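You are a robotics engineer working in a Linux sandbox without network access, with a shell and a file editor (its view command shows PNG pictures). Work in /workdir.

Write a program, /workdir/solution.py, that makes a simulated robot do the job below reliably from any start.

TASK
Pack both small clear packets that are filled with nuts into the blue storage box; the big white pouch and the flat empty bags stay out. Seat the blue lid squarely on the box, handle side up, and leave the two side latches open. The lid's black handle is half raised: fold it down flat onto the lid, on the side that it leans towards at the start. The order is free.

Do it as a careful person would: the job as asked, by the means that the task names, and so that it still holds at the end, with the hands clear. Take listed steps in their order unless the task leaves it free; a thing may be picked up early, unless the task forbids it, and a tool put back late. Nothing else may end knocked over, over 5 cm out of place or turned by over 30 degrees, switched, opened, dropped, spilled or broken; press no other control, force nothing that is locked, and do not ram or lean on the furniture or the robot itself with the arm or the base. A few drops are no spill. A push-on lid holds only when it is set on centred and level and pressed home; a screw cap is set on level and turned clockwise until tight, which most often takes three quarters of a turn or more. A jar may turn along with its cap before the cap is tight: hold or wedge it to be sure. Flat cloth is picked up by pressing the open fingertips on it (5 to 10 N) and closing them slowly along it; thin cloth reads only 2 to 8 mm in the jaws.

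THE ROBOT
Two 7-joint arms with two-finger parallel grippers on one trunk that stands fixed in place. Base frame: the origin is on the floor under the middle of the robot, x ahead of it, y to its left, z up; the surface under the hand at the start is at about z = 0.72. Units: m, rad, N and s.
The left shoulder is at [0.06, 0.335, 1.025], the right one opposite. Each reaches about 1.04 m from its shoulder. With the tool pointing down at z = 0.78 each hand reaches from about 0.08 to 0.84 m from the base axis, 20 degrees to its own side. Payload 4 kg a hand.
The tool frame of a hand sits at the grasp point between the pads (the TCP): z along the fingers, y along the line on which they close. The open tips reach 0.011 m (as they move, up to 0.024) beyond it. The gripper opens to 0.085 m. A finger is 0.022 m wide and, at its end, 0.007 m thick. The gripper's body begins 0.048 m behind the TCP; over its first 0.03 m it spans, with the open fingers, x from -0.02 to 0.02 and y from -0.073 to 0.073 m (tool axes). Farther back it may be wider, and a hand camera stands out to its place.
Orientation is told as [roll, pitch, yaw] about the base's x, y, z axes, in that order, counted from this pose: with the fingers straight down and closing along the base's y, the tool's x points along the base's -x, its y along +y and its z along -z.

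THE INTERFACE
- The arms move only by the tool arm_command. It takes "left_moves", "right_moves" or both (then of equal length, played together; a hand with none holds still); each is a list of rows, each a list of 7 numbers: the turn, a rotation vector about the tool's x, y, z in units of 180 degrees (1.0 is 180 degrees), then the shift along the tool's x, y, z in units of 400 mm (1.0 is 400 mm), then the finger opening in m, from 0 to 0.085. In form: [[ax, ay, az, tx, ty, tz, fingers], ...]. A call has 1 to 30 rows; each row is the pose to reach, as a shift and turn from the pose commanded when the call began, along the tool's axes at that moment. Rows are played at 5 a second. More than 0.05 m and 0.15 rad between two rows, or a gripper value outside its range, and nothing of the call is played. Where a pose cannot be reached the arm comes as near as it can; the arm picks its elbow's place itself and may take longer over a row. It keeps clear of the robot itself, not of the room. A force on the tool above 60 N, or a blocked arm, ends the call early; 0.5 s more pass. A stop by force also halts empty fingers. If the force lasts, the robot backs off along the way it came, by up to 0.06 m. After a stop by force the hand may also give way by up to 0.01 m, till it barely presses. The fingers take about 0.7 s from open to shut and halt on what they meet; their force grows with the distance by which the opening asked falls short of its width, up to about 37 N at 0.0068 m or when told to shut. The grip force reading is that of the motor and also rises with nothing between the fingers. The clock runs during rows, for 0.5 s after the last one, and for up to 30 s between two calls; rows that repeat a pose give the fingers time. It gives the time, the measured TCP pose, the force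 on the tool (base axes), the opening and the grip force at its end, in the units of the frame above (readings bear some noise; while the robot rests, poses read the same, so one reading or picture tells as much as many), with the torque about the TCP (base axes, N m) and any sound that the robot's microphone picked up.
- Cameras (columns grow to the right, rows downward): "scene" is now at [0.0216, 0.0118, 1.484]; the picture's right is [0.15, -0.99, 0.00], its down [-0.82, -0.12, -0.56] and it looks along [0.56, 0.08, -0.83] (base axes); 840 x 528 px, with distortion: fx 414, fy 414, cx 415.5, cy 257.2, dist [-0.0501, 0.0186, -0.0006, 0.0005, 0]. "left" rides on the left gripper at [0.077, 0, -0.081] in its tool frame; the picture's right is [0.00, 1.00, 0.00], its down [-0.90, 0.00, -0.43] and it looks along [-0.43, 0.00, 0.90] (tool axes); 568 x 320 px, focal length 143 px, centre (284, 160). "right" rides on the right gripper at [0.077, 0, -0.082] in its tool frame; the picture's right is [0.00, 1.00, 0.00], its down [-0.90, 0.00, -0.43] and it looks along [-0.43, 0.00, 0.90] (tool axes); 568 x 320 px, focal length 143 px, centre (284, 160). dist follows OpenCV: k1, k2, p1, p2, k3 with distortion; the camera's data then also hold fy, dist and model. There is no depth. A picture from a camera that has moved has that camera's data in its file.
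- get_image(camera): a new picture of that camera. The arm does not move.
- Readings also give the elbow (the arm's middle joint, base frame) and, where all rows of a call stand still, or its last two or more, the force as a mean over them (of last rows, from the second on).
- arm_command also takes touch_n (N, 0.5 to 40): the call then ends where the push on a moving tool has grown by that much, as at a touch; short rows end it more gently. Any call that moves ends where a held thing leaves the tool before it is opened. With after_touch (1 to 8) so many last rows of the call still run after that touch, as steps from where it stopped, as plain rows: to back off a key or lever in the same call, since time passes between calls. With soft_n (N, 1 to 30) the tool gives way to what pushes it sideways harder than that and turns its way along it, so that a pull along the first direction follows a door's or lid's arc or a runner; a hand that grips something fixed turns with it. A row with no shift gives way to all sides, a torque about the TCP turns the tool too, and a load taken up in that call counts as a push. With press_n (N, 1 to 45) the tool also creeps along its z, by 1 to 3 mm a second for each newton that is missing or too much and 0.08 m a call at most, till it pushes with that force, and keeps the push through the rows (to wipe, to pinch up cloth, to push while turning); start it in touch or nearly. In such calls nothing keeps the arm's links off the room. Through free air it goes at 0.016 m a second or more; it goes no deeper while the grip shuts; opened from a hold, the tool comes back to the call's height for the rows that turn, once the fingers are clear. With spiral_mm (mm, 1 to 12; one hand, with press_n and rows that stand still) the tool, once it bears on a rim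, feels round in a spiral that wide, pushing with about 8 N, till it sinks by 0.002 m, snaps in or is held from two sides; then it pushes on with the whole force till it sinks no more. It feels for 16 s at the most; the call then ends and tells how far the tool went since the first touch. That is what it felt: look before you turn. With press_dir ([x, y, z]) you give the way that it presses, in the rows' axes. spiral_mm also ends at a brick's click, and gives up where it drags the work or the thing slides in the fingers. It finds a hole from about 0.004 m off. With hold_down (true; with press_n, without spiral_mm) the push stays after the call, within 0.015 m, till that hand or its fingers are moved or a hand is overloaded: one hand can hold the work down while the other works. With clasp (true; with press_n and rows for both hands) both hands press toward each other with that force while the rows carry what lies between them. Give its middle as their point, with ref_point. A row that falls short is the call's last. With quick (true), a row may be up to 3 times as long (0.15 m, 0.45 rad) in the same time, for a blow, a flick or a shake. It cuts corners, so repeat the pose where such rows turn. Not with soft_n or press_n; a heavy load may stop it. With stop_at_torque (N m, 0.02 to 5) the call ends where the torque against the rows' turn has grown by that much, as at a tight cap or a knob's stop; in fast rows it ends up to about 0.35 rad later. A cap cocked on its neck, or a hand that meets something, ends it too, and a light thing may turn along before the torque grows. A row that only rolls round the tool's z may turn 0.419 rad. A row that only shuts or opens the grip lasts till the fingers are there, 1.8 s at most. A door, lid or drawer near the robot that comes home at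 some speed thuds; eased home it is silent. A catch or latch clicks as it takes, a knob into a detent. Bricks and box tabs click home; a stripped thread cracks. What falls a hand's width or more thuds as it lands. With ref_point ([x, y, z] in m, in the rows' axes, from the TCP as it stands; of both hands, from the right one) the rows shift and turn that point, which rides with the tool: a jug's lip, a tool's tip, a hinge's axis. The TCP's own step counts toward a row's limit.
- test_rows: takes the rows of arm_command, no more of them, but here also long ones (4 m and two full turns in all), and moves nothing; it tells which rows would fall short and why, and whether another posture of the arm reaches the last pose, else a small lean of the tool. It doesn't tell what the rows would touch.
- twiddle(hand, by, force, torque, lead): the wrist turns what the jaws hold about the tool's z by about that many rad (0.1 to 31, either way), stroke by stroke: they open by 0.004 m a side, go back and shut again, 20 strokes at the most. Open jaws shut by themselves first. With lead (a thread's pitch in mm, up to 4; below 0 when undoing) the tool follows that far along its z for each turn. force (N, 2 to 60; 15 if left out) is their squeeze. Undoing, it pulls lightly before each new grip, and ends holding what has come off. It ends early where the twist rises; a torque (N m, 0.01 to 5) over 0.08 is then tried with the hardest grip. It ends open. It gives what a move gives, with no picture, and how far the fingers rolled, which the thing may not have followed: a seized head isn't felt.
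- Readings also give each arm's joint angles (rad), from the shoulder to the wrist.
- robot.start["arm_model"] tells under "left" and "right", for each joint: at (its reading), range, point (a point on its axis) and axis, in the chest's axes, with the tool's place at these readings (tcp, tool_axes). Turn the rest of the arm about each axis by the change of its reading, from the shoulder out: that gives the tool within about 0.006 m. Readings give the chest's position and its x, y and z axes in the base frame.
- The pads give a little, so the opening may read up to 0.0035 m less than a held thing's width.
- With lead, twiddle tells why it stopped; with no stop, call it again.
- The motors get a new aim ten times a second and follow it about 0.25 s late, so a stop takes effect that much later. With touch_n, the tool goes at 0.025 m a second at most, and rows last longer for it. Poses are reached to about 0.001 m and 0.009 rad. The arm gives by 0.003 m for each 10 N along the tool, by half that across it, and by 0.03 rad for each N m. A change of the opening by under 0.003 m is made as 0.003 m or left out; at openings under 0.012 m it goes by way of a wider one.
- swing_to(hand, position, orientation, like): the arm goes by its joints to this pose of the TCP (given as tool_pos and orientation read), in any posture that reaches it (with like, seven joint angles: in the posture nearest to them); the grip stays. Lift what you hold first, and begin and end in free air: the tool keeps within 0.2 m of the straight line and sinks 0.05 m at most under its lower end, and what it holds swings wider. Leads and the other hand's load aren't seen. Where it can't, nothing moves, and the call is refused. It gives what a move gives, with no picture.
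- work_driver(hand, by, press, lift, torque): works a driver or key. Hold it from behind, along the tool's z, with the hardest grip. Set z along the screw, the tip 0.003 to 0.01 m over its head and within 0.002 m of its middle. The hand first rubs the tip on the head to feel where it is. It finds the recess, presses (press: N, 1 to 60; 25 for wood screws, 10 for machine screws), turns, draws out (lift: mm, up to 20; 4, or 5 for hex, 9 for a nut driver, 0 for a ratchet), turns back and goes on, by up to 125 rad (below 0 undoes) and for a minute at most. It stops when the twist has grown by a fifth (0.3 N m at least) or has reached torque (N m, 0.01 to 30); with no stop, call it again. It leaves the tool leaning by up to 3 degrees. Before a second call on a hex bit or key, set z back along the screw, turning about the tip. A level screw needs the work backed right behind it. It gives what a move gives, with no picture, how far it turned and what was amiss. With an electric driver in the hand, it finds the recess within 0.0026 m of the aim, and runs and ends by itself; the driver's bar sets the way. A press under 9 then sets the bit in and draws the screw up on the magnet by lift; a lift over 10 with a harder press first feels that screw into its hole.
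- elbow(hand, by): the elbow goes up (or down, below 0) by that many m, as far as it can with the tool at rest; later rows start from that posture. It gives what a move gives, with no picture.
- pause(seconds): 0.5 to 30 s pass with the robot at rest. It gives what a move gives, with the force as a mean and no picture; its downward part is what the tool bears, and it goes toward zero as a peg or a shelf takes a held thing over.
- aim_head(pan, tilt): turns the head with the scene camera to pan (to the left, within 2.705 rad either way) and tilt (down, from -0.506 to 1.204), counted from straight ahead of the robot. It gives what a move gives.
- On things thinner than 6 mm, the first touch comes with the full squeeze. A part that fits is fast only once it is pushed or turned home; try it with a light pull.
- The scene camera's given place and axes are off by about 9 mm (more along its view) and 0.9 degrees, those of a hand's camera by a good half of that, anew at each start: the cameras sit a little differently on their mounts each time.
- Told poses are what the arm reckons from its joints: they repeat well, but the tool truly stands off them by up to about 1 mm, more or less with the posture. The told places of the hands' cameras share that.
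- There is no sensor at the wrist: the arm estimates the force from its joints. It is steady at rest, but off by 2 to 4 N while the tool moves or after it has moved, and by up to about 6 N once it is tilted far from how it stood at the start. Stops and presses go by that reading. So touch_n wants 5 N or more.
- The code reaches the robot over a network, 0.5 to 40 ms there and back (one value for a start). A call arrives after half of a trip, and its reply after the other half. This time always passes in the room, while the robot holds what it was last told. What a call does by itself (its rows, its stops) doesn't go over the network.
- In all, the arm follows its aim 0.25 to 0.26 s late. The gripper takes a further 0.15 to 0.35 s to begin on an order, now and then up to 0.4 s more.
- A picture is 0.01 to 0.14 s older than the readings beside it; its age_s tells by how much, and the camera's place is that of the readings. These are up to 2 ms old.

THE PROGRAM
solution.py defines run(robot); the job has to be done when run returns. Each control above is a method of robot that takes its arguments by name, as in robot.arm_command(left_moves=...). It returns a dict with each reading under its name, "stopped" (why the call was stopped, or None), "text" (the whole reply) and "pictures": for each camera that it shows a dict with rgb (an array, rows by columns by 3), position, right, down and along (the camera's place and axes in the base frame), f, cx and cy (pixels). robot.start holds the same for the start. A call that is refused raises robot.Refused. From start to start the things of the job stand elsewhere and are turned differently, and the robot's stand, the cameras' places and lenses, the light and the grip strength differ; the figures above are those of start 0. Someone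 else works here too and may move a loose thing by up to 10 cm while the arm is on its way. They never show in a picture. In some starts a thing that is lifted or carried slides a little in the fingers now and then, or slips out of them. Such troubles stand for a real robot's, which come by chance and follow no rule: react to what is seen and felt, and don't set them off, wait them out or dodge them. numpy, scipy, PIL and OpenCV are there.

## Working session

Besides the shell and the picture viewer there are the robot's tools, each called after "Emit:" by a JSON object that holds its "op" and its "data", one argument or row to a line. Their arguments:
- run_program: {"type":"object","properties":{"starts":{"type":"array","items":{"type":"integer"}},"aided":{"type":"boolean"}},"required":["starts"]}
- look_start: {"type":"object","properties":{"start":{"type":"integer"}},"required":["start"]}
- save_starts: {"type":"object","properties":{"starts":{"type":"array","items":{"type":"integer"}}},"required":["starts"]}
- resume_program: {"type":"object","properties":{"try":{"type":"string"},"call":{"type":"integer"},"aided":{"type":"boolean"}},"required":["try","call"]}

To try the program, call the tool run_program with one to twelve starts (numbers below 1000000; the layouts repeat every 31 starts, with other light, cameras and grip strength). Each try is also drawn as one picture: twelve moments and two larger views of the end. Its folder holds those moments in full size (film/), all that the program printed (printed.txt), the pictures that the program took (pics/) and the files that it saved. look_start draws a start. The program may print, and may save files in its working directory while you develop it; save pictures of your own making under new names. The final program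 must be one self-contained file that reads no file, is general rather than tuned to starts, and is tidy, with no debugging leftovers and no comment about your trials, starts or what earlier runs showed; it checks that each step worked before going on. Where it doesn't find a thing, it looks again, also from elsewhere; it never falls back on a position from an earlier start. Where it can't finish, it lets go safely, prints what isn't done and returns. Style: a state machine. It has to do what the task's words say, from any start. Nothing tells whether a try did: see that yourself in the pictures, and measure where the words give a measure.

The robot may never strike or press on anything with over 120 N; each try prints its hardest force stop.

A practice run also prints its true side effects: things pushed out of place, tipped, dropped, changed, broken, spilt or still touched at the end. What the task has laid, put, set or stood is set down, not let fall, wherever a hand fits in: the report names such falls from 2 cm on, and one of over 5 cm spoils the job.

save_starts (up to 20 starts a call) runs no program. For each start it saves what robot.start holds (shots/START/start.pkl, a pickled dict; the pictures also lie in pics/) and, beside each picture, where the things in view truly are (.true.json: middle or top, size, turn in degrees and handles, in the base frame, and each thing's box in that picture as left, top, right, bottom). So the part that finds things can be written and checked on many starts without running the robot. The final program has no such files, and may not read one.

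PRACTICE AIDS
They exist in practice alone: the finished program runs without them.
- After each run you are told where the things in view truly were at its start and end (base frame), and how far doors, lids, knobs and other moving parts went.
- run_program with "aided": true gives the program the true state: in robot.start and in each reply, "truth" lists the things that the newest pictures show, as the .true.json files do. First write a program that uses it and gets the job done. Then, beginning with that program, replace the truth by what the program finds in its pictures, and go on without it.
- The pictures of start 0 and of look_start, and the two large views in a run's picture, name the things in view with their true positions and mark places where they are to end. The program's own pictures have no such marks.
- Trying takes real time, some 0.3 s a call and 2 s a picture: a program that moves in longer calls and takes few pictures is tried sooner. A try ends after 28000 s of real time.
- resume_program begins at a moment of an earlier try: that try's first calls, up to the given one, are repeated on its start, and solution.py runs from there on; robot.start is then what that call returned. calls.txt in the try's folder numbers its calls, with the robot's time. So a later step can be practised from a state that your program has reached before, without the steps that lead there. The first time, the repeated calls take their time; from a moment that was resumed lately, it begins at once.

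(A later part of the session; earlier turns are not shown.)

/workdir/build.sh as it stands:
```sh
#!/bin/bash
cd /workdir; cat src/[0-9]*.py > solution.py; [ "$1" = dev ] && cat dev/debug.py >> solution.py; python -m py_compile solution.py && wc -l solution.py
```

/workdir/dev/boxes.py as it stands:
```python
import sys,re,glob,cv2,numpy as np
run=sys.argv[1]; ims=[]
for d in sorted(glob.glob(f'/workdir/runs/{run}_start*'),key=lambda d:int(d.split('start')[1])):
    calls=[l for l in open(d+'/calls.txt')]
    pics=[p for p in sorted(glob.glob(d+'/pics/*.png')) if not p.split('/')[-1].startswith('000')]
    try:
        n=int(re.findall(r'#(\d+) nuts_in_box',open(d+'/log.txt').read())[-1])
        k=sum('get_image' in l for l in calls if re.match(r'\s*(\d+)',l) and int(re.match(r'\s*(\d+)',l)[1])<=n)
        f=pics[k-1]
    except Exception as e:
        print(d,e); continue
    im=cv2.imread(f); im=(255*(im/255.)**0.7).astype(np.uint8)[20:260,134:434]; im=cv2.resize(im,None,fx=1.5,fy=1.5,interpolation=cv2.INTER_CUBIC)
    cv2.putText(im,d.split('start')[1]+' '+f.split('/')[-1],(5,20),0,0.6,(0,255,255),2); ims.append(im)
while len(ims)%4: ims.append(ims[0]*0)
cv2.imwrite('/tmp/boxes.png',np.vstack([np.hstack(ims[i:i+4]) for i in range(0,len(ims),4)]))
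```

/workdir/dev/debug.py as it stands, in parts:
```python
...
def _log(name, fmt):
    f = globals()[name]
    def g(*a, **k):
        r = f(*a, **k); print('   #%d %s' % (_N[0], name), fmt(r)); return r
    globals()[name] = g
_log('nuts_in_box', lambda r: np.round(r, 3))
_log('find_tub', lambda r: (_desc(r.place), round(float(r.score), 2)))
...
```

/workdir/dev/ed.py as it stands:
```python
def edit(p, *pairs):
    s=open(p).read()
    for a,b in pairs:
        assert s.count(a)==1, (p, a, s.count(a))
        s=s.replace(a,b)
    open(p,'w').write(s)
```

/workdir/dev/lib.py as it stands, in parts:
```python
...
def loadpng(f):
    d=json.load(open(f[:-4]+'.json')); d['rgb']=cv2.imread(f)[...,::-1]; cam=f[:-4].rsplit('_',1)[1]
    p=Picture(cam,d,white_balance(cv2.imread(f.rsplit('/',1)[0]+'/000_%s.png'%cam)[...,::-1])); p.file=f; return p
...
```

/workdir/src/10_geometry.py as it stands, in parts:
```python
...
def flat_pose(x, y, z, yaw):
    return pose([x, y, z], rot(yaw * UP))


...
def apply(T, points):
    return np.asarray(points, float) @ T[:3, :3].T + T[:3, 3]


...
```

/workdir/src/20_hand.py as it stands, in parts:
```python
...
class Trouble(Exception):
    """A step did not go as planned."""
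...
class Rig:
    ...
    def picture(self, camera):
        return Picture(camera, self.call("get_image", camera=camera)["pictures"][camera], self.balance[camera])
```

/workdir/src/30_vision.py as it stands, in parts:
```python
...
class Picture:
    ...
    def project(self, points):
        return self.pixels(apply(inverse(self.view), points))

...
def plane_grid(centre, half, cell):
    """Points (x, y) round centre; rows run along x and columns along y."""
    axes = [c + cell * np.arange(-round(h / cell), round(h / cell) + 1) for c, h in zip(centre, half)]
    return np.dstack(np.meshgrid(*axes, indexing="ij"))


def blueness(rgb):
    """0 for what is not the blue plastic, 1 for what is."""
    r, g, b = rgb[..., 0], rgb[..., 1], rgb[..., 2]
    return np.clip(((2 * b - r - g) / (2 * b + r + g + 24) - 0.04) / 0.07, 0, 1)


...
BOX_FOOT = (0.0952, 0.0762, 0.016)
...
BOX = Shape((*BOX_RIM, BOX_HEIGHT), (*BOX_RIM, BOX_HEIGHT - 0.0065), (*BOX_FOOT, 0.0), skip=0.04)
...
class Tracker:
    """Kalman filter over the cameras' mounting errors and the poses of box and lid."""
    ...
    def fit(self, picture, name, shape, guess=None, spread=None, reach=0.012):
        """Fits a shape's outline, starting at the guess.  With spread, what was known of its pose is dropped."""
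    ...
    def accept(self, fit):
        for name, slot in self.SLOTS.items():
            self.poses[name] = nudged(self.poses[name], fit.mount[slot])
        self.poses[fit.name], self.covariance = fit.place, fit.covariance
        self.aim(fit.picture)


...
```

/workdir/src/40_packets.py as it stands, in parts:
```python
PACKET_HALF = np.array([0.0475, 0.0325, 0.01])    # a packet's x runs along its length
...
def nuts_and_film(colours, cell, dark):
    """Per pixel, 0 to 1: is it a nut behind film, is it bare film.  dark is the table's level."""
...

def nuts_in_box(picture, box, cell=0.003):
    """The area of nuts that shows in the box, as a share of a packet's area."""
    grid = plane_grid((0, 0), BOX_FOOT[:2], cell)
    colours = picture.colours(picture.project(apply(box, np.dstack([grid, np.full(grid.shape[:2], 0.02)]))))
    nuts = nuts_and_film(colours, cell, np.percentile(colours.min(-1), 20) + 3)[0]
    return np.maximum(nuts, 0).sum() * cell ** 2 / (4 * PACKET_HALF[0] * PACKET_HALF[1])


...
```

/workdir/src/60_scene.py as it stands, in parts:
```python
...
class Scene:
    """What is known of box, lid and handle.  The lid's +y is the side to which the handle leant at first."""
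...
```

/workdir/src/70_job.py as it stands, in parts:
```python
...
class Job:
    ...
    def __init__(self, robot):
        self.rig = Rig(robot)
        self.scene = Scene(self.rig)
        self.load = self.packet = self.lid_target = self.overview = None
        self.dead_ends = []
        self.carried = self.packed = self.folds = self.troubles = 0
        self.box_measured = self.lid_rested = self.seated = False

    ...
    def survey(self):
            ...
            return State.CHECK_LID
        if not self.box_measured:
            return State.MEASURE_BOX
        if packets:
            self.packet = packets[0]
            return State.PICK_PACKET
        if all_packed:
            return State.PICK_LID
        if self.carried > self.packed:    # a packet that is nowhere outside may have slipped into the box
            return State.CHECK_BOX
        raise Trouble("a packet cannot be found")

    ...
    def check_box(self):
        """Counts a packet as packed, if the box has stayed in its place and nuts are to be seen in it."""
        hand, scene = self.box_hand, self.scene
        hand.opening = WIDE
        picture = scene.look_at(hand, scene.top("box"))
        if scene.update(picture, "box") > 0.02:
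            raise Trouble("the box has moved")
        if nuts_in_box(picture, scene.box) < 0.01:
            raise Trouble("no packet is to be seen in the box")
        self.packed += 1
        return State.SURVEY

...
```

```bash
cd /workdir && sed -n '/PICK_LID/,/SEAT_LID/p' runs/044_start96/log.txt | grep -v -E "(scene|left|right) lid sup" | cut -c1-220; echo; grep -H JOINTS runs/0{37,38,41,42,44}_start*/log.txt | awk '{f=$1; sub(/\/log.*/,"",f); s=$0; sub(/.*JOINTS (left|right) \[/,"",s); split(s,j," "); if (j[6]+0<-0.05) c[f]++} END{for(k in c) print k,c[k]}'
```

```text
#59 t=143 PICK_LID handle 55/None []
   #59 find_tub ('(0.646 0.138 0.7200 y90.0 t0.0)', 0.71)
   plan right cost 0.83 grip (0.874 -0.182 0.7714 y9.4 t20.5) to (0.405 -0.100 0.7200 y90.2 t0.0)
   #63 find_tub ('(0.646 0.138 0.7200 y90.0 t0.0)', 0.71)
   plan right cost 0.84 grip (0.874 -0.181 0.7714 y9.1 t25.4) to (0.405 -0.100 0.7200 y90.1 t0.0)
   #67 right (0.874 -0.180 0.7713 y9.3 t25.1) F=[-3.   1.5  2.6] w=0.0299 g=0.0 stop=
   #68 right (0.874 -0.180 0.7711 y8.9 t25.2) F=[-3.   1.1  1. ] w=0.0092 g=28.7 stop=
   #69 right (0.873 -0.181 0.8020 y8.8 t25.2) F=[-1.7  2.1 -0.7] w=0.0092 g=28.2 stop=
   #70 right (0.872 -0.180 0.9515 y9.3 t25.1) F=[-0.2  3.  -2.2] w=0.0092 g=28.5 stop=
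#72 t=170 REST_LID handle 56/None []
   #73 right (0.384 -0.101 0.9513 y90.0 t24.9) F=[-1.1 -0.5 -0.7] w=0.0092 g=29.3 stop=
   #76 right (0.384 -0.102 0.8345 y91.5 t24.9) F=[-1.4  3.1  1. ] w=0.0092 g=28.8 stop=
   #77 right (0.385 -0.103 0.7740 y91.1 t25.1) F=[-2.5  1.5  1.5] w=0.0092 g=28.9 stop=in row 13 (right hand): TOUCH; the commanded pose now lies on the row's line, as far along as the tool got
   #77 JOINTS right [-0.14  0.76 -0.62  2.26  0.5   0.03  0.78] elbow [ 0.34 -0.38  1.33] (0.385 -0.103 0.7740 y91.1 t25.1) []
   #78 JOINTS right [-0.13  0.75 -0.61  2.26  0.5   0.04  0.78] elbow [ 0.34 -0.37  1.34] (0.385 -0.103 0.7741 y91.1 t24.6) []
#79 t=184 SURVEY handle 56/None []
   #81 scene box sup 0.92 (0.888 0.094 0.7197 y90.2 t0.1) 
   #81 find_packets [('(0.816 0.486 0.7400 y150.0 t0.0)', 0.33)]
#81 t=188 PICK_LID handle 56/None []
   plan left cost 0.70 grip (0.379 -0.098 0.7717 y-98.8 t34.4) to (0.888 0.094 0.8327 y90.2 t0.1)
   plan left cost 0.69 grip (0.381 -0.098 0.7746 y-98.8 t34.6) to (0.888 0.094 0.8326 y90.2 t0.1)
   #89 left (0.381 -0.098 0.7748 y-98.6 t34.8) F=[-0.7 -3.4 -1.6] w=0.0304 g=0.1 stop=
   #90 left (0.382 -0.098 0.7749 y-98.5 t34.7) F=[-0.3 -3.4 -1.7] w=0.0092 g=28.9 stop=
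   #91 left (0.382 -0.098 0.8055 y-98.5 t34.8) F=[ 0.  -3.2 -3.6] w=0.0092 g=28.5 stop=
   #92 left (0.382 -0.097 0.9529 y-98.7 t34.5) F=[ 2.1 -3.5 -4.2] w=0.0092 g=28.5 stop=
   #92 JOINTS left [ 1.95  0.62  1.26  1.97  2.29 -0.47 -1.74] elbow [-0.02  0.09  1.36] (0.382 -0.097 0.9529 y-98.7 t34.5) []
#94 t=216 SEAT_LID handle 61/None []

runs/041_start81 1
runs/037_start50 1
runs/044_start94 1
runs/037_start51 2
runs/038_start62 2
runs/044_start96 10
runs/041_start75 1
runs/038_start63 6
runs/042_start86 2
runs/041_start76 1
runs/038_start64 4
runs/042_start89 5
runs/038_start67 6
runs/037_start48 3
runs/037_start58 9
runs/038_start50 1
```

```bash
cd /workdir && cat > dev/t_inbox.py <<'E'
exec(open('/workdir/dev/lib.py').read())
import re, multiprocessing as mp
def film_area(picture, box, cell=0.003):
    grid = plane_grid((0, 0), BOX_FOOT[:2], cell)
    colours = picture.colours(picture.project(apply(box, np.dstack([grid, np.full(grid.shape[:2], 0.02)]))))
    red = np.log(colours[...,0]+10)
    pale = (blueness(colours) < 0.5) & (red > np.median(red) + 0.4)
    pale = ndimage.binary_opening(pale, np.ones((3,3)))
    return pale.sum() * cell ** 2 / (4 * PACKET_HALF[0] * PACKET_HALF[1])
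def one(d):
    calls=[l.split() for l in open(d+'/calls.txt') if l[0].isdigit()]
    pics=[p for p in sorted(glob.glob(d+'/pics/*.png')) if not p.split('/')[-1].startswith('000')]
    idx={int(c[0]):k for k,c in enumerate(c for c in calls if 'get_image' in c)}
    log=open(d+'/log.txt').read(); out=[]
    checks=[int(n) for n in re.findall(r'#(\d+) nuts_in_box',log)]
    for m in re.finditer(r'#(\d+) (left|right) box sup \S+ \((\S+) (\S+) (\S+) y(\S+)',log):
        n=int(m[1])
        if n>8 and n not in checks: continue
        p=loadpng(pics[idx[n]]); B=flat_pose(*map(float,m.groups()[2:5]),np.radians(float(m[6])))
        t=Tracker(); fit=t.fit(p,'box',BOX,B,Scene.STANDING['box']); t.accept(fit)
        out.append('%s%.2f'%('*' if n in checks else '',film_area(p,fit.place)))
    return d[-12:].strip('/')+' '+' '.join(out)
ds=sorted(sum((glob.glob('/workdir/runs/0%d_start*'%n) for n in (37,38,41,42,44)),[]))
with mp.Pool(2) as p: R=p.map(one,ds)
for a,b in zip(R[::2],R[1::2]): print('%-60s %s'%(a,b))
E
OMP_NUM_THREADS=1 python dev/t_inbox.py
```

```text
037_start48 0.00 0.00 *0.56 *0.99                            037_start49 0.00 0.00 *0.64 *0.92
037_start50 0.00 0.00 *0.52 *0.99                            037_start51 0.00 0.00 *0.63 *0.92
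037_start52 0.00 0.00 *0.54 *1.02                            037_start53 0.00 0.00 *0.59 *0.91
037_start54 0.00 0.00 *0.55 *0.98                            037_start55 0.00 0.00 *0.46 *1.21
037_start56 0.00 0.00 *0.54 *1.13                            037_start57 0.00 0.00 *0.49 *1.09
037_start58 0.00 0.00 *0.59 *1.16                            037_start59 0.00 0.00 *0.56 *1.04
038_start50 0.00 0.00 *0.53 *1.08                            038_start60 0.00 0.00 *0.55 *1.09
038_start61 0.00 0.00 *0.74 *1.10                            038_start62 0.00 0.00 *0.54 *0.89
038_start63 0.00 0.00 *0.57 *1.21                            038_start64 0.00 0.00 *0.49 *0.95
038_start65 0.00 0.00 *0.58 *1.03                            038_start66 0.00 0.00 *0.60 *1.13
038_start67 0.00 0.00 *0.59 *0.95                            038_start68 0.00 0.00 *0.56 *0.99
038_start69 0.00 0.00 *0.64 *1.17                            038_start70 0.00 0.00 *0.49 *1.14
041_start70 0.00 0.00 *0.48 *0.89                            041_start71 0.00 0.00 *0.51 *1.01
041_start72 0.00 0.00 *0.49 *1.16                            041_start73 0.00 0.00 *0.47 *0.86
041_start74 0.00 0.00 *0.53 *1.09                            041_start75 0.00 0.00 *0.49 *1.03
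041_start76 0.00 0.00 *0.51 *1.21                            041_start77 0.00 0.00 *0.50 *0.79 *0.78
041_start78 0.00 0.00 *0.57 *0.98                            041_start79 0.00 0.00 *0.57 *1.12
041_start80 0.00 0.00 *0.57 *1.24                            041_start81 0.00 0.00 *0.52 *1.05
042_start82 0.00 0.00 *0.55 *1.13                            042_start83 0.00 0.00 *0.46 *0.92
042_start84 0.00 0.00 *0.54 *0.84                            042_start85 0.00 0.00 *0.49 *0.98
042_start86 0.00 0.00 *0.54 *1.16                            042_start87 0.00 0.00 *0.49 *1.17
042_start88 0.00 0.00 *0.63 *1.21                            042_start89 0.00 0.00 *0.53 *1.13
042_start90 0.00 0.00 *0.55 *0.86                            042_start91 0.00 0.00 *0.50 *1.02
042_start92 0.00 0.00 *0.57 *1.10                            042_start93 0.00 0.00 *0.51 *0.79
044_start100 0.00 0.00 *0.66 *1.01                           044_start101 0.00 0.00 *0.56 *1.15
044_start102 0.00 0.00 *0.51 *0.79                           044_start103 0.00 0.00 *0.55 *1.14 *1.14
044_start104 0.00 0.00 *0.52 *1.06                           044_start105 0.00 0.00 *0.52 *1.17
044_start94 0.00 0.00 *0.62 *1.04                            044_start95 0.00 0.00 *0.51 *0.83
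044_start96 0.00 0.00 *0.57 *0.98                            044_start97 0.00 0.00 *0.58 *1.18
044_start98 0.00 0.00 *0.52 *0.90                            044_start99 0.00 0.00 *0.59 *0.94
```

```bash
cd /workdir && python - <<'E'
import sys; sys.path.insert(0,'dev')
from ed import edit
edit('src/40_packets.py',
('''def nuts_in_box(picture, box, cell=0.003):
    """The area of nuts that shows in the box, as a share of a packet's area."""
''','''def film_in_box(picture, box, cell=0.003):
    """How much of the box's blue floor is covered by something pale, as a share of a packet's area."""
'''),
('''    nuts = nuts_and_film(colours, cell, np.percentile(colours.min(-1), 20) + 3)[0]
    return np.maximum(nuts, 0).sum() * cell ** 2 / (4 * PACKET_HALF[0] * PACKET_HALF[1])
''','''    red = np.log(colours[..., 0] + 10)
    pale = ndimage.binary_opening((blueness(colours) < 0.5) & (red > np.median(red) + 0.4), np.ones((3, 3)))
    return pale.sum() * cell ** 2 / (4 * PACKET_HALF[0] * PACKET_HALF[1])
'''))
edit('src/70_job.py',
('''        self.carried = self.packed = self.folds = self.troubles = 0
''','''        self.carried = self.packed = self.film = self.folds = self.troubles = 0
'''),
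('''        if self.carried > self.packed:    # a packet that is nowhere outside may have slipped into the box
''','''        if self.carried > self.packed:    # a packet that is nowhere outside is in the box, maybe right on the other
            self.film = 0
'''),
('''if the box has stayed in its place and nuts are to be seen in it."""''','''if the box has stayed in its place and more film is to be seen in it."""'''),
('''        if nuts_in_box(picture, scene.box) < 0.01:
            raise Trouble("no packet is to be seen in the box")
        self.packed += 1
''','''        film = film_in_box(picture, scene.box)
        if film < self.film + 0.12:
            raise Trouble("the packet is not to be seen in the box")
        self.packed, self.film = self.packed + 1, film
'''))
edit('dev/debug.py',("_log('nuts_in_box'","_log('film_in_box'"))
edit('dev/boxes.py',("nuts_in_box","(?:nuts|film)_in_box"))
E
awk 'length>120{print FILENAME":"FNR": "length}' src/*.py; ./build.sh dev; grep -n "nuts_and_film" src/*.py
```

```text
1541 solution.py
src/40_packets.py:12:def nuts_and_film(colours, cell, dark):
src/40_packets.py:53:    nuts, film = nuts_and_film(colours, cell, np.percentile(darkest[covered], 30) + 3)
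```

Emit:
{"op": "run_program", "data": {
  "starts": [106,107,108,109,110,111,112,113,114,115,116,117]
}}

```text
start 106: the program ran to its end; ended at 277 s after 124 calls; force stops 0; side effects: none; picture: runs/045_start106/film.png
truly, at the start (base frame, m): nut packet middle [0.601, 0.239, 0.75], turned -90.0 degrees; storage box middle [0.751, 0.239, 0.78], turned -90.0 degrees; nut packet middle [0.475, 0.142, 0.73], turned 6.0 degrees; storage box lid middle [0.929, -0.07, 0.73], turned 140.0 degrees; storage box handle middle [0.919, -0.082, 0.759], turned to 54.8 degrees (shut 0.0, open 180.0); small zip bag middle [0.53, -0.158, 0.722]; small zip bag middle [0.535, -0.048, 0.722]; torn zip bag middle [0.625, -0.158, 0.722]; small zip bag middle [0.532, -0.268, 0.722]; clear tub middle [0.601, 0.239, 0.747], turned -90.0 degrees; right box latch middle [0.751, 0.105, 0.82], turned to 80.0 degrees (shut 0.0, open 80.0); small zip bag middle [0.522, 0.434, 0.722]
truly, at the end (base frame, m): storage box middle [0.751, 0.239, 0.78], turned -90.0 degrees; storage box lid middle [0.753, 0.238, 0.843], turned 90.0 degrees; storage box handle middle [0.725, 0.238, 0.849], turned to -0.0 degrees (shut 0.0, open 180.0); flour scoop middle [0.55, -0.53, 0.736], turned -86.0 degrees; small zip bag middle [0.522, 0.434, 0.722]; bowl middle [0.644, 0.453, 0.756], turned -90.0 degrees; spoon middle [0.646, 0.42, 0.769], turned 94.0 degrees; kitchen scale tare button middle [0.624, -0.415, 0.739], slid to -0.0 (shut 0.0, open 0.002); nut pouch middle [0.688, 0.632, 0.736]; small zip bag middle [0.532, -0.268, 0.722]
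truly, parts that move: storage box handle turns from 0 (shut) to 180 (open) degrees: 54.8 at the start, -0 to 54.8 on the way, -0 at the end; right box latch turns from 0 (shut) to 80 (open) degrees: 80 at the start, 80 to 80 on the way, 80 at the end; kitchen scale tare button slides from 0 (shut) to 2 (open) mm: -0 at the start, -0 to -0 on the way, -0 at the end; left box latch turns from 0 (shut) to 80 (open) degrees: 80 at the start, 80 to 80 on the way, 80 at the end
SWING #3 left [ 1.68 -0.42  2.08  1.69  0.38  1.27  0.78] -> [-0.64  0.27  0.03  1.66 -0.    1.22  1.14] None
SWING #84 right [ 1.64 -0.47  1.96  1.68  0.45  1.3   0.72] -> [-0.66  0.27  0.    1.66 -0.    1.22  1.15] None
calls 124 cpu 20

start 107: the program ran to its end; ended at 249 s after 122 calls; force stops 0; side effects: none; picture: runs/045_start107/film.png
truly, at the start (base frame, m): nut packet middle [0.601, 0.189, 0.75], turned -90.0 degrees; storage box middle [0.751, 0.189, 0.78], turned -90.0 degrees; nut packet middle [0.473, 0.185, 0.73], turned 10.0 degrees; storage box lid middle [0.86, -0.143, 0.73], turned 168.0 degrees; storage box handle middle [0.857, -0.159, 0.759], turned to 54.8 degrees (shut 0.0, open 180.0); small zip bag middle [0.535, -0.098, 0.722]; small zip bag middle [0.53, -0.208, 0.722]; clear tub middle [0.601, 0.189, 0.747], turned -90.0 degrees; torn zip bag middle [0.625, -0.208, 0.722]; small zip bag middle [0.532, -0.318, 0.722]; right box latch middle [0.751, 0.055, 0.82], turned to 80.0 degrees (shut 0.0, open 80.0); small zip bag middle [0.522, 0.384, 0.722]; left box latch middle [0.751, 0.322, 0.82], turned to 80.0 degrees (shut 0.0, open 80.0)
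truly, at the end (base frame, m): storage box middle [0.751, 0.189, 0.78], turned -90.0 degrees; storage box lid middle [0.752, 0.189, 0.843], turned 90.0 degrees; storage box handle middle [0.724, 0.189, 0.849], turned to -0.0 degrees (shut 0.0, open 180.0); flour scoop middle [0.55, -0.58, 0.736], turned -86.0 degrees; small zip bag middle [0.522, 0.384, 0.722]; kitchen scale tare button middle [0.624, -0.465, 0.739], slid to -0.0 (shut 0.0, open 0.002); bowl middle [0.644, 0.403, 0.756], turned -90.0 degrees; spoon middle [0.646, 0.37, 0.769], turned 94.0 degrees; nut pouch middle [0.688, 0.582, 0.736]; small zip bag middle [0.532, -0.318, 0.722]
truly, parts that move: storage box handle turns from 0 (shut) to 180 (open) degrees: 54.8 at the start, -0 to 54.8 on the way, -0 at the end; right box latch turns from 0 (shut) to 80 (open) degrees: 80 at the start, 80 to 80 on the way, 80 at the end; left box latch turns from 0 (shut) to 80 (open) degrees: 80 at the start, 80 to 80 on the way, 80 at the end; kitchen scale tare button slides from 0 (shut) to 2 (open) mm: -0 at the start, -0 to -0 on the way, -0 at the end

calls 122 cpu 20

start 108: the program ran to its end; ended at 263 s after 124 calls; force stops 0; side effects: none; picture: runs/045_start108/film.png
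truly, at the start (base frame, m): nut packet middle [0.601, 0.089, 0.75], turned -90.0 degrees; storage box middle [0.889, 0.092, 0.78], turned 10.0 degrees; nut packet middle [0.409, 0.22, 0.73], turned 133.0 degrees; storage box lid middle [0.932, -0.258, 0.73], turned -14.0 degrees; storage box handle middle [0.936, -0.243, 0.759], turned to 54.8 degrees (shut 0.0, open 180.0); clear tub middle [0.601, 0.089, 0.747], turned -90.0 degrees; small zip bag middle [0.522, 0.284, 0.722]; small zip bag middle [0.535, -0.198, 0.722]; left box latch middle [0.757, 0.07, 0.82], turned to 80.0 degrees (shut 0.0, open 80.0); spoon middle [0.646, 0.27, 0.769], turned 94.0 degrees; bowl middle [0.644, 0.303, 0.756], turned -90.0 degrees; small zip bag middle [0.53, -0.308, 0.722]
truly, at the end (base frame, m): storage box middle [0.889, 0.092, 0.78], turned 10.0 degrees; storage box lid middle [0.89, 0.093, 0.843], turned -170.0 degrees; storage box handle middle [0.894, 0.066, 0.849], turned to -0.0 degrees (shut 0.0, open 180.0); flour scoop middle [0.55, -0.68, 0.736], turned -86.0 degrees; small zip bag middle [0.532, -0.418, 0.722]; kitchen scale tare button middle [0.624, -0.565, 0.739], slid to -0.0 (shut 0.0, open 0.002); small zip bag middle [0.53, -0.308, 0.722]; nut pouch middle [0.688, 0.482, 0.736]; kitchen scale middle [0.71, -0.51, 0.729], turned -90.0 degrees; small zip bag middle [0.522, 0.284, 0.722]
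truly, parts that move: storage box handle turns from 0 (shut) to 180 (open) degrees: 54.8 at the start, -0 to 58 on the way, -0 at the end; left box latch turns from 0 (shut) to 80 (open) degrees: 80 at the start, 80 to 80 on the way, 80 at the end; kitchen scale tare button slides from 0 (shut) to 2 (open) mm: -0 at the start, -0 to -0 on the way, -0 at the end; right box latch turns from 0 (shut) to 80 (open) degrees: 80 at the start, 80 to 80 on the way, 80 at the end

calls 124 cpu 21

start 109: the program ran to its end; ended at 264 s after 124 calls; force stops 0; side effects: none; picture: runs/045_start109/film.png
truly, at the start (base frame, m): nut packet middle [0.651, 0.139, 0.75], turned -90.0 degrees; storage box middle [0.917, 0.181, 0.78], turned -3.0 degrees; nut packet middle [0.463, -0.141, 0.73], turned 3.0 degrees; storage box lid middle [0.898, -0.085, 0.73], turned 83.0 degrees; storage box handle middle [0.882, -0.083, 0.759], turned to 54.8 degrees (shut 0.0, open 180.0); clear tub middle [0.651, 0.139, 0.747], turned -90.0 degrees; small zip bag middle [0.585, -0.148, 0.722]; small zip bag middle [0.572, 0.334, 0.722]; small zip bag middle [0.58, -0.258, 0.722]
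truly, at the end (base frame, m): storage box middle [0.917, 0.181, 0.78], turned -3.0 degrees; storage box lid middle [0.918, 0.18, 0.843], turned -3.0 degrees; storage box handle middle [0.919, 0.207, 0.849], turned to -0.0 degrees (shut 0.0, open 180.0); flour scoop middle [0.6, -0.63, 0.736], turned -86.0 degrees; kitchen scale tare button middle [0.674, -0.515, 0.739], slid to -0.0 (shut 0.0, open 0.002); small zip bag middle [0.582, -0.368, 0.722]; small zip bag middle [0.572, 0.334, 0.722]
truly, parts that move: storage box handle turns from 0 (shut) to 180 (open) degrees: 54.8 at the start, -0 to 56.4 on the way, -0 at the end; kitchen scale tare button slides from 0 (shut) to 2 (open) mm: -0 at the start, -0 to -0 on the way, -0 at the end; left box latch turns from 0 (shut) to 80 (open) degrees: 80 at the start, 80 to 80 on the way, 80 at the end; right box latch turns from 0 (shut) to 80 (open) degrees: 80 at the start, 80 to 80 on the way, 80 at the end

calls 124 cpu 22

start 110: the program ran to its end; ended at 248 s after 119 calls; force stops 0; side effects: none; picture: runs/045_start110/film.png
truly, at the start (base frame, m): nut packet middle [0.601, 0.139, 0.75], turned -90.0 degrees; storage box middle [0.904, 0.122, 0.78], turned -39.0 degrees; nut packet middle [0.428, 0.234, 0.73], turned -145.0 degrees; storage box lid middle [0.903, -0.193, 0.73], turned 107.0 degrees; storage box handle middle [0.888, -0.198, 0.759], turned to 54.8 degrees (shut 0.0, open 180.0); clear tub middle [0.601, 0.139, 0.747], turned -90.0 degrees; small zip bag middle [0.535, -0.148, 0.722]; small zip bag middle [0.53, -0.258, 0.722]; small zip bag middle [0.522, 0.334, 0.722]
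truly, at the end (base frame, m): storage box middle [0.904, 0.122, 0.78], turned -39.0 degrees; storage box lid middle [0.905, 0.122, 0.843], turned 142.0 degrees; storage box handle middle [0.888, 0.1, 0.849], turned to -0.0 degrees (shut 0.0, open 180.0); flour scoop middle [0.55, -0.63, 0.736], turned -86.0 degrees; kitchen scale tare button middle [0.624, -0.515, 0.739], slid to -0.0 (shut 0.0, open 0.002); small zip bag middle [0.532, -0.368, 0.722]; small zip bag middle [0.522, 0.334, 0.722]; nut pouch middle [0.688, 0.532, 0.736]; bowl middle [0.644, 0.353, 0.756], turned -90.0 degrees; spoon middle [0.646, 0.32, 0.769], turned 94.0 degrees; kitchen scale middle [0.71, -0.46, 0.729], turned -90.0 degrees
truly, parts that move: storage box handle turns from 0 (shut) to 180 (open) degrees: 54.8 at the start, -0 to 54.8 on the way, -0 at the end; kitchen scale tare button slides from 0 (shut) to 2 (open) mm: -0 at the start, -0 to -0 on the way, -0 at the end; left box latch turns from 0 (shut) to 80 (open) degrees: 80 at the start, 80 to 80 on the way, 80 at the end; right box latch turns from 0 (shut) to 80 (open) degrees: 80 at the start, 80 to 80 on the way, 80 at the end

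calls 119 cpu 21

start 111: the program ran to its end; ended at 215 s after 100 calls; force stops 0; side effects: none; picture: runs/045_start111/film.png
truly, at the start (base frame, m): nut packet middle [0.601, 0.089, 0.75], turned -90.0 degrees; storage box middle [0.751, 0.089, 0.78], turned -90.0 degrees; nut packet middle [0.379, -0.011, 0.73], turned -62.0 degrees; storage box lid middle [0.716, -0.24, 0.731], turned -9.0 degrees; storage box handle middle [0.718, -0.224, 0.76], turned to 54.6 degrees (shut 0.0, open 180.0); small zip bag middle [0.535, -0.198, 0.722]; small zip bag middle [0.53, -0.308, 0.722]; torn zip bag middle [0.625, -0.308, 0.722]; clear tub middle [0.601, 0.089, 0.747], turned -90.0 degrees; small zip bag middle [0.532, -0.418, 0.722]; right box latch middle [0.751, -0.045, 0.82], turned to 80.0 degrees (shut 0.0, open 80.0); left box latch middle [0.751, 0.222, 0.82], turned to 80.0 degrees (shut 0.0, open 80.0); small zip bag middle [0.522, 0.284, 0.722]
truly, at the end (base frame, m): storage box middle [0.751, 0.089, 0.78], turned -90.0 degrees; storage box lid middle [0.753, 0.089, 0.843], turned 90.0 degrees; storage box handle middle [0.726, 0.09, 0.849], turned to -0.0 degrees (shut 0.0, open 180.0); flour scoop middle [0.55, -0.68, 0.736], turned -86.0 degrees; small zip bag middle [0.532, -0.418, 0.722]; kitchen scale tare button middle [0.624, -0.565, 0.739], slid to -0.0 (shut 0.0, open 0.002); small zip bag middle [0.53, -0.308, 0.722]; nut pouch middle [0.688, 0.482, 0.736]; small zip bag middle [0.522, 0.284, 0.722]; kitchen scale middle [0.71, -0.51, 0.729], turned -90.0 degrees
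truly, parts that move: storage box handle turns from 0 (shut) to 180 (open) degrees: 54.6 at the start, -0 to 54.7 on the way, -0 at the end; right box latch turns from 0 (shut) to 80 (open) degrees: 80 at the start, 80 to 80 on the way, 80 at the end; left box latch turns from 0 (shut) to 80 (open) degrees: 80 at the start, 80 to 80 on the way, 80 at the end; kitchen scale tare button slides from 0 (shut) to 2 (open) mm: -0 at the start, -0 to -0 on the way, -0 at the end

calls 100 cpu 15

start 112: the program ran to its end; ended at 248 s after 122 calls; force stops 0; side effects: none; picture: runs/045_start112/film.png
truly, at the start (base frame, m): nut packet middle [0.6, 0.189, 0.75], turned -90.0 degrees; storage box middle [0.751, 0.189, 0.78], turned -90.0 degrees; nut packet middle [0.372, 0.209, 0.73], turned -172.0 degrees; storage box lid middle [0.871, -0.139, 0.73], turned 163.0 degrees; storage box handle middle [0.866, -0.154, 0.759], turned to 54.8 degrees (shut 0.0, open 180.0); clear tub middle [0.6, 0.189, 0.747], turned -90.0 degrees; left box latch middle [0.751, 0.323, 0.82], turned to 80.0 degrees (shut 0.0, open 80.0); small zip bag middle [0.522, 0.384, 0.722]; spoon middle [0.645, 0.371, 0.769], turned 94.0 degrees; bowl middle [0.644, 0.403, 0.756], turned -90.0 degrees; right box latch middle [0.751, 0.055, 0.82], turned to 80.0 degrees (shut 0.0, open 80.0); small zip bag middle [0.53, -0.208, 0.722]; small zip bag middle [0.532, -0.318, 0.722]; small zip bag middle [0.535, -0.098, 0.722]
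truly, at the end (base frame, m): storage box middle [0.751, 0.189, 0.78], turned -90.0 degrees; storage box lid middle [0.751, 0.189, 0.843], turned -90.0 degrees; storage box handle middle [0.779, 0.189, 0.849], turned to -0.0 degrees (shut 0.0, open 180.0); flour scoop middle [0.55, -0.58, 0.736], turned -86.0 degrees; small zip bag middle [0.522, 0.384, 0.722]; kitchen scale tare button middle [0.624, -0.465, 0.739], slid to -0.0 (shut 0.0, open 0.002); bowl middle [0.644, 0.403, 0.756], turned -90.0 degrees; spoon middle [0.645, 0.371, 0.769], turned 94.0 degrees; nut pouch middle [0.688, 0.582, 0.736]; small zip bag middle [0.532, -0.318, 0.722]
truly, parts that move: storage box handle turns from 0 (shut) to 180 (open) degrees: 54.8 at the start, -0 to 54.8 on the way, -0 at the end; left box latch turns from 0 (shut) to 80 (open) degrees: 80 at the start, 80 to 80 on the way, 80 at the end; right box latch turns from 0 (shut) to 80 (open) degrees: 80 at the start, 80 to 80 on the way, 80 at the end; kitchen scale tare button slides from 0 (shut) to 2 (open) mm: -0 at the start, -0 to -0 on the way, -0 at the end

calls 122 cpu 20

start 113: the program ran to its end; ended at 254 s after 122 calls; force stops 0; side effects: none; picture: runs/045_start113/film.png
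truly, at the start (base frame, m): nut packet middle [0.6, 0.089, 0.75], turned -90.0 degrees; storage box middle [0.84, 0.064, 0.78], turned 2.0 degrees; nut packet middle [0.276, 0.237, 0.73], turned -87.0 degrees; storage box lid middle [0.899, -0.242, 0.73], turned 124.0 degrees; storage box handle middle [0.886, -0.251, 0.759], turned to 54.8 degrees (shut 0.0, open 180.0); small zip bag middle [0.535, -0.198, 0.722]; small zip bag middle [0.53, -0.308, 0.722]
truly, at the end (base frame, m): storage box middle [0.84, 0.064, 0.78], turned 2.0 degrees; storage box lid middle [0.841, 0.066, 0.843], turned -179.0 degrees; storage box handle middle [0.842, 0.038, 0.849], turned to -0.0 degrees (shut 0.0, open 180.0); flour scoop middle [0.55, -0.68, 0.736], turned -86.0 degrees; small zip bag middle [0.532, -0.418, 0.722]; kitchen scale tare button middle [0.624, -0.565, 0.739], slid to -0.0 (shut 0.0, open 0.002); small zip bag middle [0.53, -0.308, 0.722]; nut pouch middle [0.688, 0.482, 0.736]; small zip bag middle [0.522, 0.284, 0.722]; kitchen scale middle [0.71, -0.51, 0.729], turned -90.0 degrees
truly, parts that move: storage box handle turns from 0 (shut) to 180 (open) degrees: 54.8 at the start, -0 to 54.8 on the way, -0 at the end; kitchen scale tare button slides from 0 (shut) to 2 (open) mm: -0 at the start, -0 to -0 on the way, -0 at the end; left box latch turns from 0 (shut) to 80 (open) degrees: 80 at the start, 80 to 80 on the way, 80 at the end; right box latch turns from 0 (shut) to 80 (open) degrees: 80 at the start, 80 to 80 on the way, 80 at the end
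SWING #82 right [-1.47  0.57 -1.26  1.64  0.55  1.34  0.62] -> [-0.7   0.27 -0.04  1.66  0.01  1.21  1.15] None
calls 122 cpu 20

start 114: the program ran to its end; ended at 288 s after 134 calls; force stops 0; side effects: none; picture: runs/045_start114/film.png
truly, at the start (base frame, m): nut packet middle [0.601, 0.139, 0.75], turned -90.0 degrees; storage box middle [0.898, 0.122, 0.78], turned 6.0 degrees; nut packet middle [0.317, 0.119, 0.73], turned -163.0 degrees; storage box lid middle [0.765, -0.226, 0.731], turned -90.0 degrees; storage box handle middle [0.781, -0.226, 0.76], turned to 54.8 degrees (shut 0.0, open 180.0); small zip bag middle [0.535, -0.148, 0.722]; small zip bag middle [0.53, -0.258, 0.722]; small zip bag middle [0.532, -0.368, 0.722]; torn zip bag middle [0.621, -0.254, 0.722]
truly, at the end (base frame, m): storage box middle [0.898, 0.122, 0.78], turned 6.0 degrees; storage box lid middle [0.899, 0.122, 0.843], turned 6.0 degrees; storage box handle middle [0.896, 0.149, 0.849], turned to -0.0 degrees (shut 0.0, open 180.0); flour scoop middle [0.55, -0.63, 0.736], turned -86.0 degrees; kitchen scale tare button middle [0.624, -0.515, 0.739], slid to -0.0 (shut 0.0, open 0.002); small zip bag middle [0.532, -0.368, 0.722]; small zip bag middle [0.522, 0.334, 0.722]; nut pouch middle [0.688, 0.532, 0.736]; bowl middle [0.644, 0.353, 0.756], turned -90.0 degrees; spoon middle [0.646, 0.32, 0.769], turned 94.0 degrees; kitchen scale middle [0.71, -0.46, 0.729], turned -90.0 degrees
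truly, parts that move: storage box handle turns from 0 (shut) to 180 (open) degrees: 54.8 at the start, -0 to 55.7 on the way, -0 at the end; kitchen scale tare button slides from 0 (shut) to 2 (open) mm: -0 at the start, -0 to -0 on the way, -0 at the end; left box latch turns from 0 (shut) to 80 (open) degrees: 80 at the start, 80 to 80 on the way, 80 at the end; right box latch turns from 0 (shut) to 80 (open) degrees: 80 at the start, 80 to 80 on the way, 80 at the end
PICK_PACKET: the packet has moved
calls 134 cpu 27

start 115: the program ran to its end; ended at 343 s after 150 calls; force stops 0; side effects: nut packet was let fall 2 cm into its place; picture: runs/045_start115/film.png
truly, at the start (base frame, m): nut packet middle [0.6, 0.139, 0.75], turned -90.0 degrees; storage box middle [0.938, 0.161, 0.78], turned -17.0 degrees; nut packet middle [0.451, -0.123, 0.73], turned 176.0 degrees; storage box lid middle [0.931, -0.235, 0.73], turned 10.0 degrees; storage box handle middle [0.929, -0.219, 0.759], turned to 54.8 degrees (shut 0.0, open 180.0); small zip bag middle [0.535, -0.148, 0.722]; clear tub middle [0.6, 0.139, 0.747], turned -90.0 degrees; small zip bag middle [0.53, -0.258, 0.722]; torn zip bag middle [0.625, -0.258, 0.722]; small zip bag middle [0.532, -0.368, 0.722]; small zip bag middle [0.522, 0.334, 0.722]; spoon middle [0.645, 0.321, 0.769], turned 94.0 degrees
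truly, at the end (base frame, m): storage box middle [0.938, 0.161, 0.78], turned -17.0 degrees; storage box lid middle [0.939, 0.162, 0.843], turned -17.0 degrees; storage box handle middle [0.947, 0.188, 0.849], turned to -0.0 degrees (shut 0.0, open 180.0); flour scoop middle [0.55, -0.63, 0.736], turned -86.0 degrees; kitchen scale tare button middle [0.624, -0.515, 0.739], slid to -0.0 (shut 0.0, open 0.002); small zip bag middle [0.532, -0.368, 0.722]; small zip bag middle [0.522, 0.334, 0.722]; nut pouch middle [0.688, 0.532, 0.736]; bowl middle [0.644, 0.353, 0.756], turned -90.0 degrees; spoon middle [0.645, 0.321, 0.769], turned 94.0 degrees; kitchen scale middle [0.71, -0.46, 0.729], turned -90.0 degrees
truly, parts that move: storage box handle turns from 0 (shut) to 180 (open) degrees: 54.8 at the start, -0 to 68.9 on the way, -0 at the end; kitchen scale tare button slides from 0 (shut) to 2 (open) mm: -0 at the start, -0 to -0 on the way, -0 at the end; left box latch turns from 0 (shut) to 80 (open) degrees: 80 at the start, 80 to 80 on the way, 80 at the end; right box latch turns from 0 (shut) to 80 (open) degrees: 80 at the start, 80 to 80 on the way, 80 at the end
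SWING #81 right [ 1.59 -0.53  1.85  1.69  0.52  1.33  0.65] -> [-0.67  0.27 -0.    1.66  0.    1.21  1.15] None
PICK_LID: the left hand did not arrive: stopped in row 7 (left hand): the held thing left the tool; the commanded pose is now the measured one
calls 150 cpu 30

start 116: the program ran to its end; ended at 295 s after 135 calls; force stops 0; side effects: none; picture: runs/045_start116/film.png
truly, at the start (base frame, m): nut packet middle [0.601, 0.139, 0.75], turned -90.0 degrees; storage box middle [0.89, 0.159, 0.78], turned 176.0 degrees; nut packet middle [0.386, 0.196, 0.73], turned 21.0 degrees; storage box lid middle [0.79, -0.148, 0.73], turned 98.0 degrees; storage box handle middle [0.774, -0.15, 0.759], turned to 54.8 degrees (shut 0.0, open 180.0)
truly, at the end (base frame, m): storage box middle [0.89, 0.159, 0.78], turned 176.0 degrees; storage box lid middle [0.89, 0.158, 0.843], turned -3.0 degrees; storage box handle middle [0.892, 0.185, 0.849], turned to -0.0 degrees (shut 0.0, open 180.0); flour scoop middle [0.55, -0.63, 0.736], turned -86.0 degrees; kitchen scale tare button middle [0.624, -0.515, 0.739], slid to -0.0 (shut 0.0, open 0.002); small zip bag middle [0.532, -0.368, 0.722]; small zip bag middle [0.522, 0.334, 0.722]; nut pouch middle [0.688, 0.532, 0.736]; bowl middle [0.644, 0.353, 0.756], turned -90.0 degrees; spoon middle [0.646, 0.32, 0.769], turned 94.0 degrees; kitchen scale middle [0.71, -0.46, 0.729], turned -90.0 degrees
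truly, parts that move: storage box handle turns from 0 (shut) to 180 (open) degrees: 54.8 at the start, -0 to 63.7 on the way, -0 at the end; kitchen scale tare button slides from 0 (shut) to 2 (open) mm: -0 at the start, -0 to -0 on the way, -0 at the end; right box latch turns from 0 (shut) to 80 (open) degrees: 80 at the start, 80 to 80 on the way, 80 at the end; left box latch turns from 0 (shut) to 80 (open) degrees: 80 at the start, 80 to 80 on the way, 80 at the end
PICK_PACKET: the packet has moved
calls 135 cpu 26

start 117: the program ran to its end; ended at 217 s after 101 calls; force stops 0; side effects: none; picture: runs/045_start117/film.png
truly, at the start (base frame, m): nut packet middle [0.6, 0.139, 0.75], turned -90.0 degrees; storage box middle [0.751, 0.139, 0.78], turned -90.0 degrees; nut packet middle [0.315, 0.118, 0.73], turned -92.0 degrees; storage box lid middle [0.7, -0.21, 0.731], turned -97.0 degrees; storage box handle middle [0.716, -0.212, 0.759], turned to 54.8 degrees (shut 0.0, open 180.0); clear tub middle [0.6, 0.139, 0.747], turned -90.0 degrees; small zip bag middle [0.535, -0.148, 0.722]; small zip bag middle [0.53, -0.258, 0.722]; small zip bag middle [0.522, 0.334, 0.722]; small zip bag middle [0.532, -0.368, 0.722]; left box latch middle [0.751, 0.273, 0.82], turned to 80.0 degrees (shut 0.0, open 80.0); right box latch middle [0.751, 0.005, 0.82], turned to 80.0 degrees (shut 0.0, open 80.0); spoon middle [0.645, 0.321, 0.769], turned 94.0 degrees; bowl middle [0.644, 0.353, 0.756], turned -90.0 degrees
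truly, at the end (base frame, m): storage box middle [0.751, 0.139, 0.78], turned -90.0 degrees; storage box lid middle [0.751, 0.138, 0.843], turned -90.0 degrees; storage box handle middle [0.778, 0.138, 0.849], turned to -0.0 degrees (shut 0.0, open 180.0); flour scoop middle [0.55, -0.63, 0.736], turned -86.0 degrees; kitchen scale tare button middle [0.624, -0.515, 0.739], slid to -0.0 (shut 0.0, open 0.002); small zip bag middle [0.532, -0.368, 0.722]; small zip bag middle [0.522, 0.334, 0.722]; nut pouch middle [0.688, 0.532, 0.736]; bowl middle [0.644, 0.353, 0.756], turned -90.0 degrees; spoon middle [0.645, 0.321, 0.769], turned 94.0 degrees; kitchen scale middle [0.71, -0.46, 0.729], turned -90.0 degrees
truly, parts that move: storage box handle turns from 0 (shut) to 180 (open) degrees: 54.8 at the start, -0 to 54.8 on the way, -0 at the end; left box latch turns from 0 (shut) to 80 (open) degrees: 80 at the start, 80 to 80 on the way, 80 at the end; right box latch turns from 0 (shut) to 80 (open) degrees: 80 at the start, 80 to 80 on the way, 80 at the end; kitchen scale tare button slides from 0 (shut) to 2 (open) mm: -0 at the start, -0 to -0 on the way, -0 at the end

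calls 101 cpu 15
```

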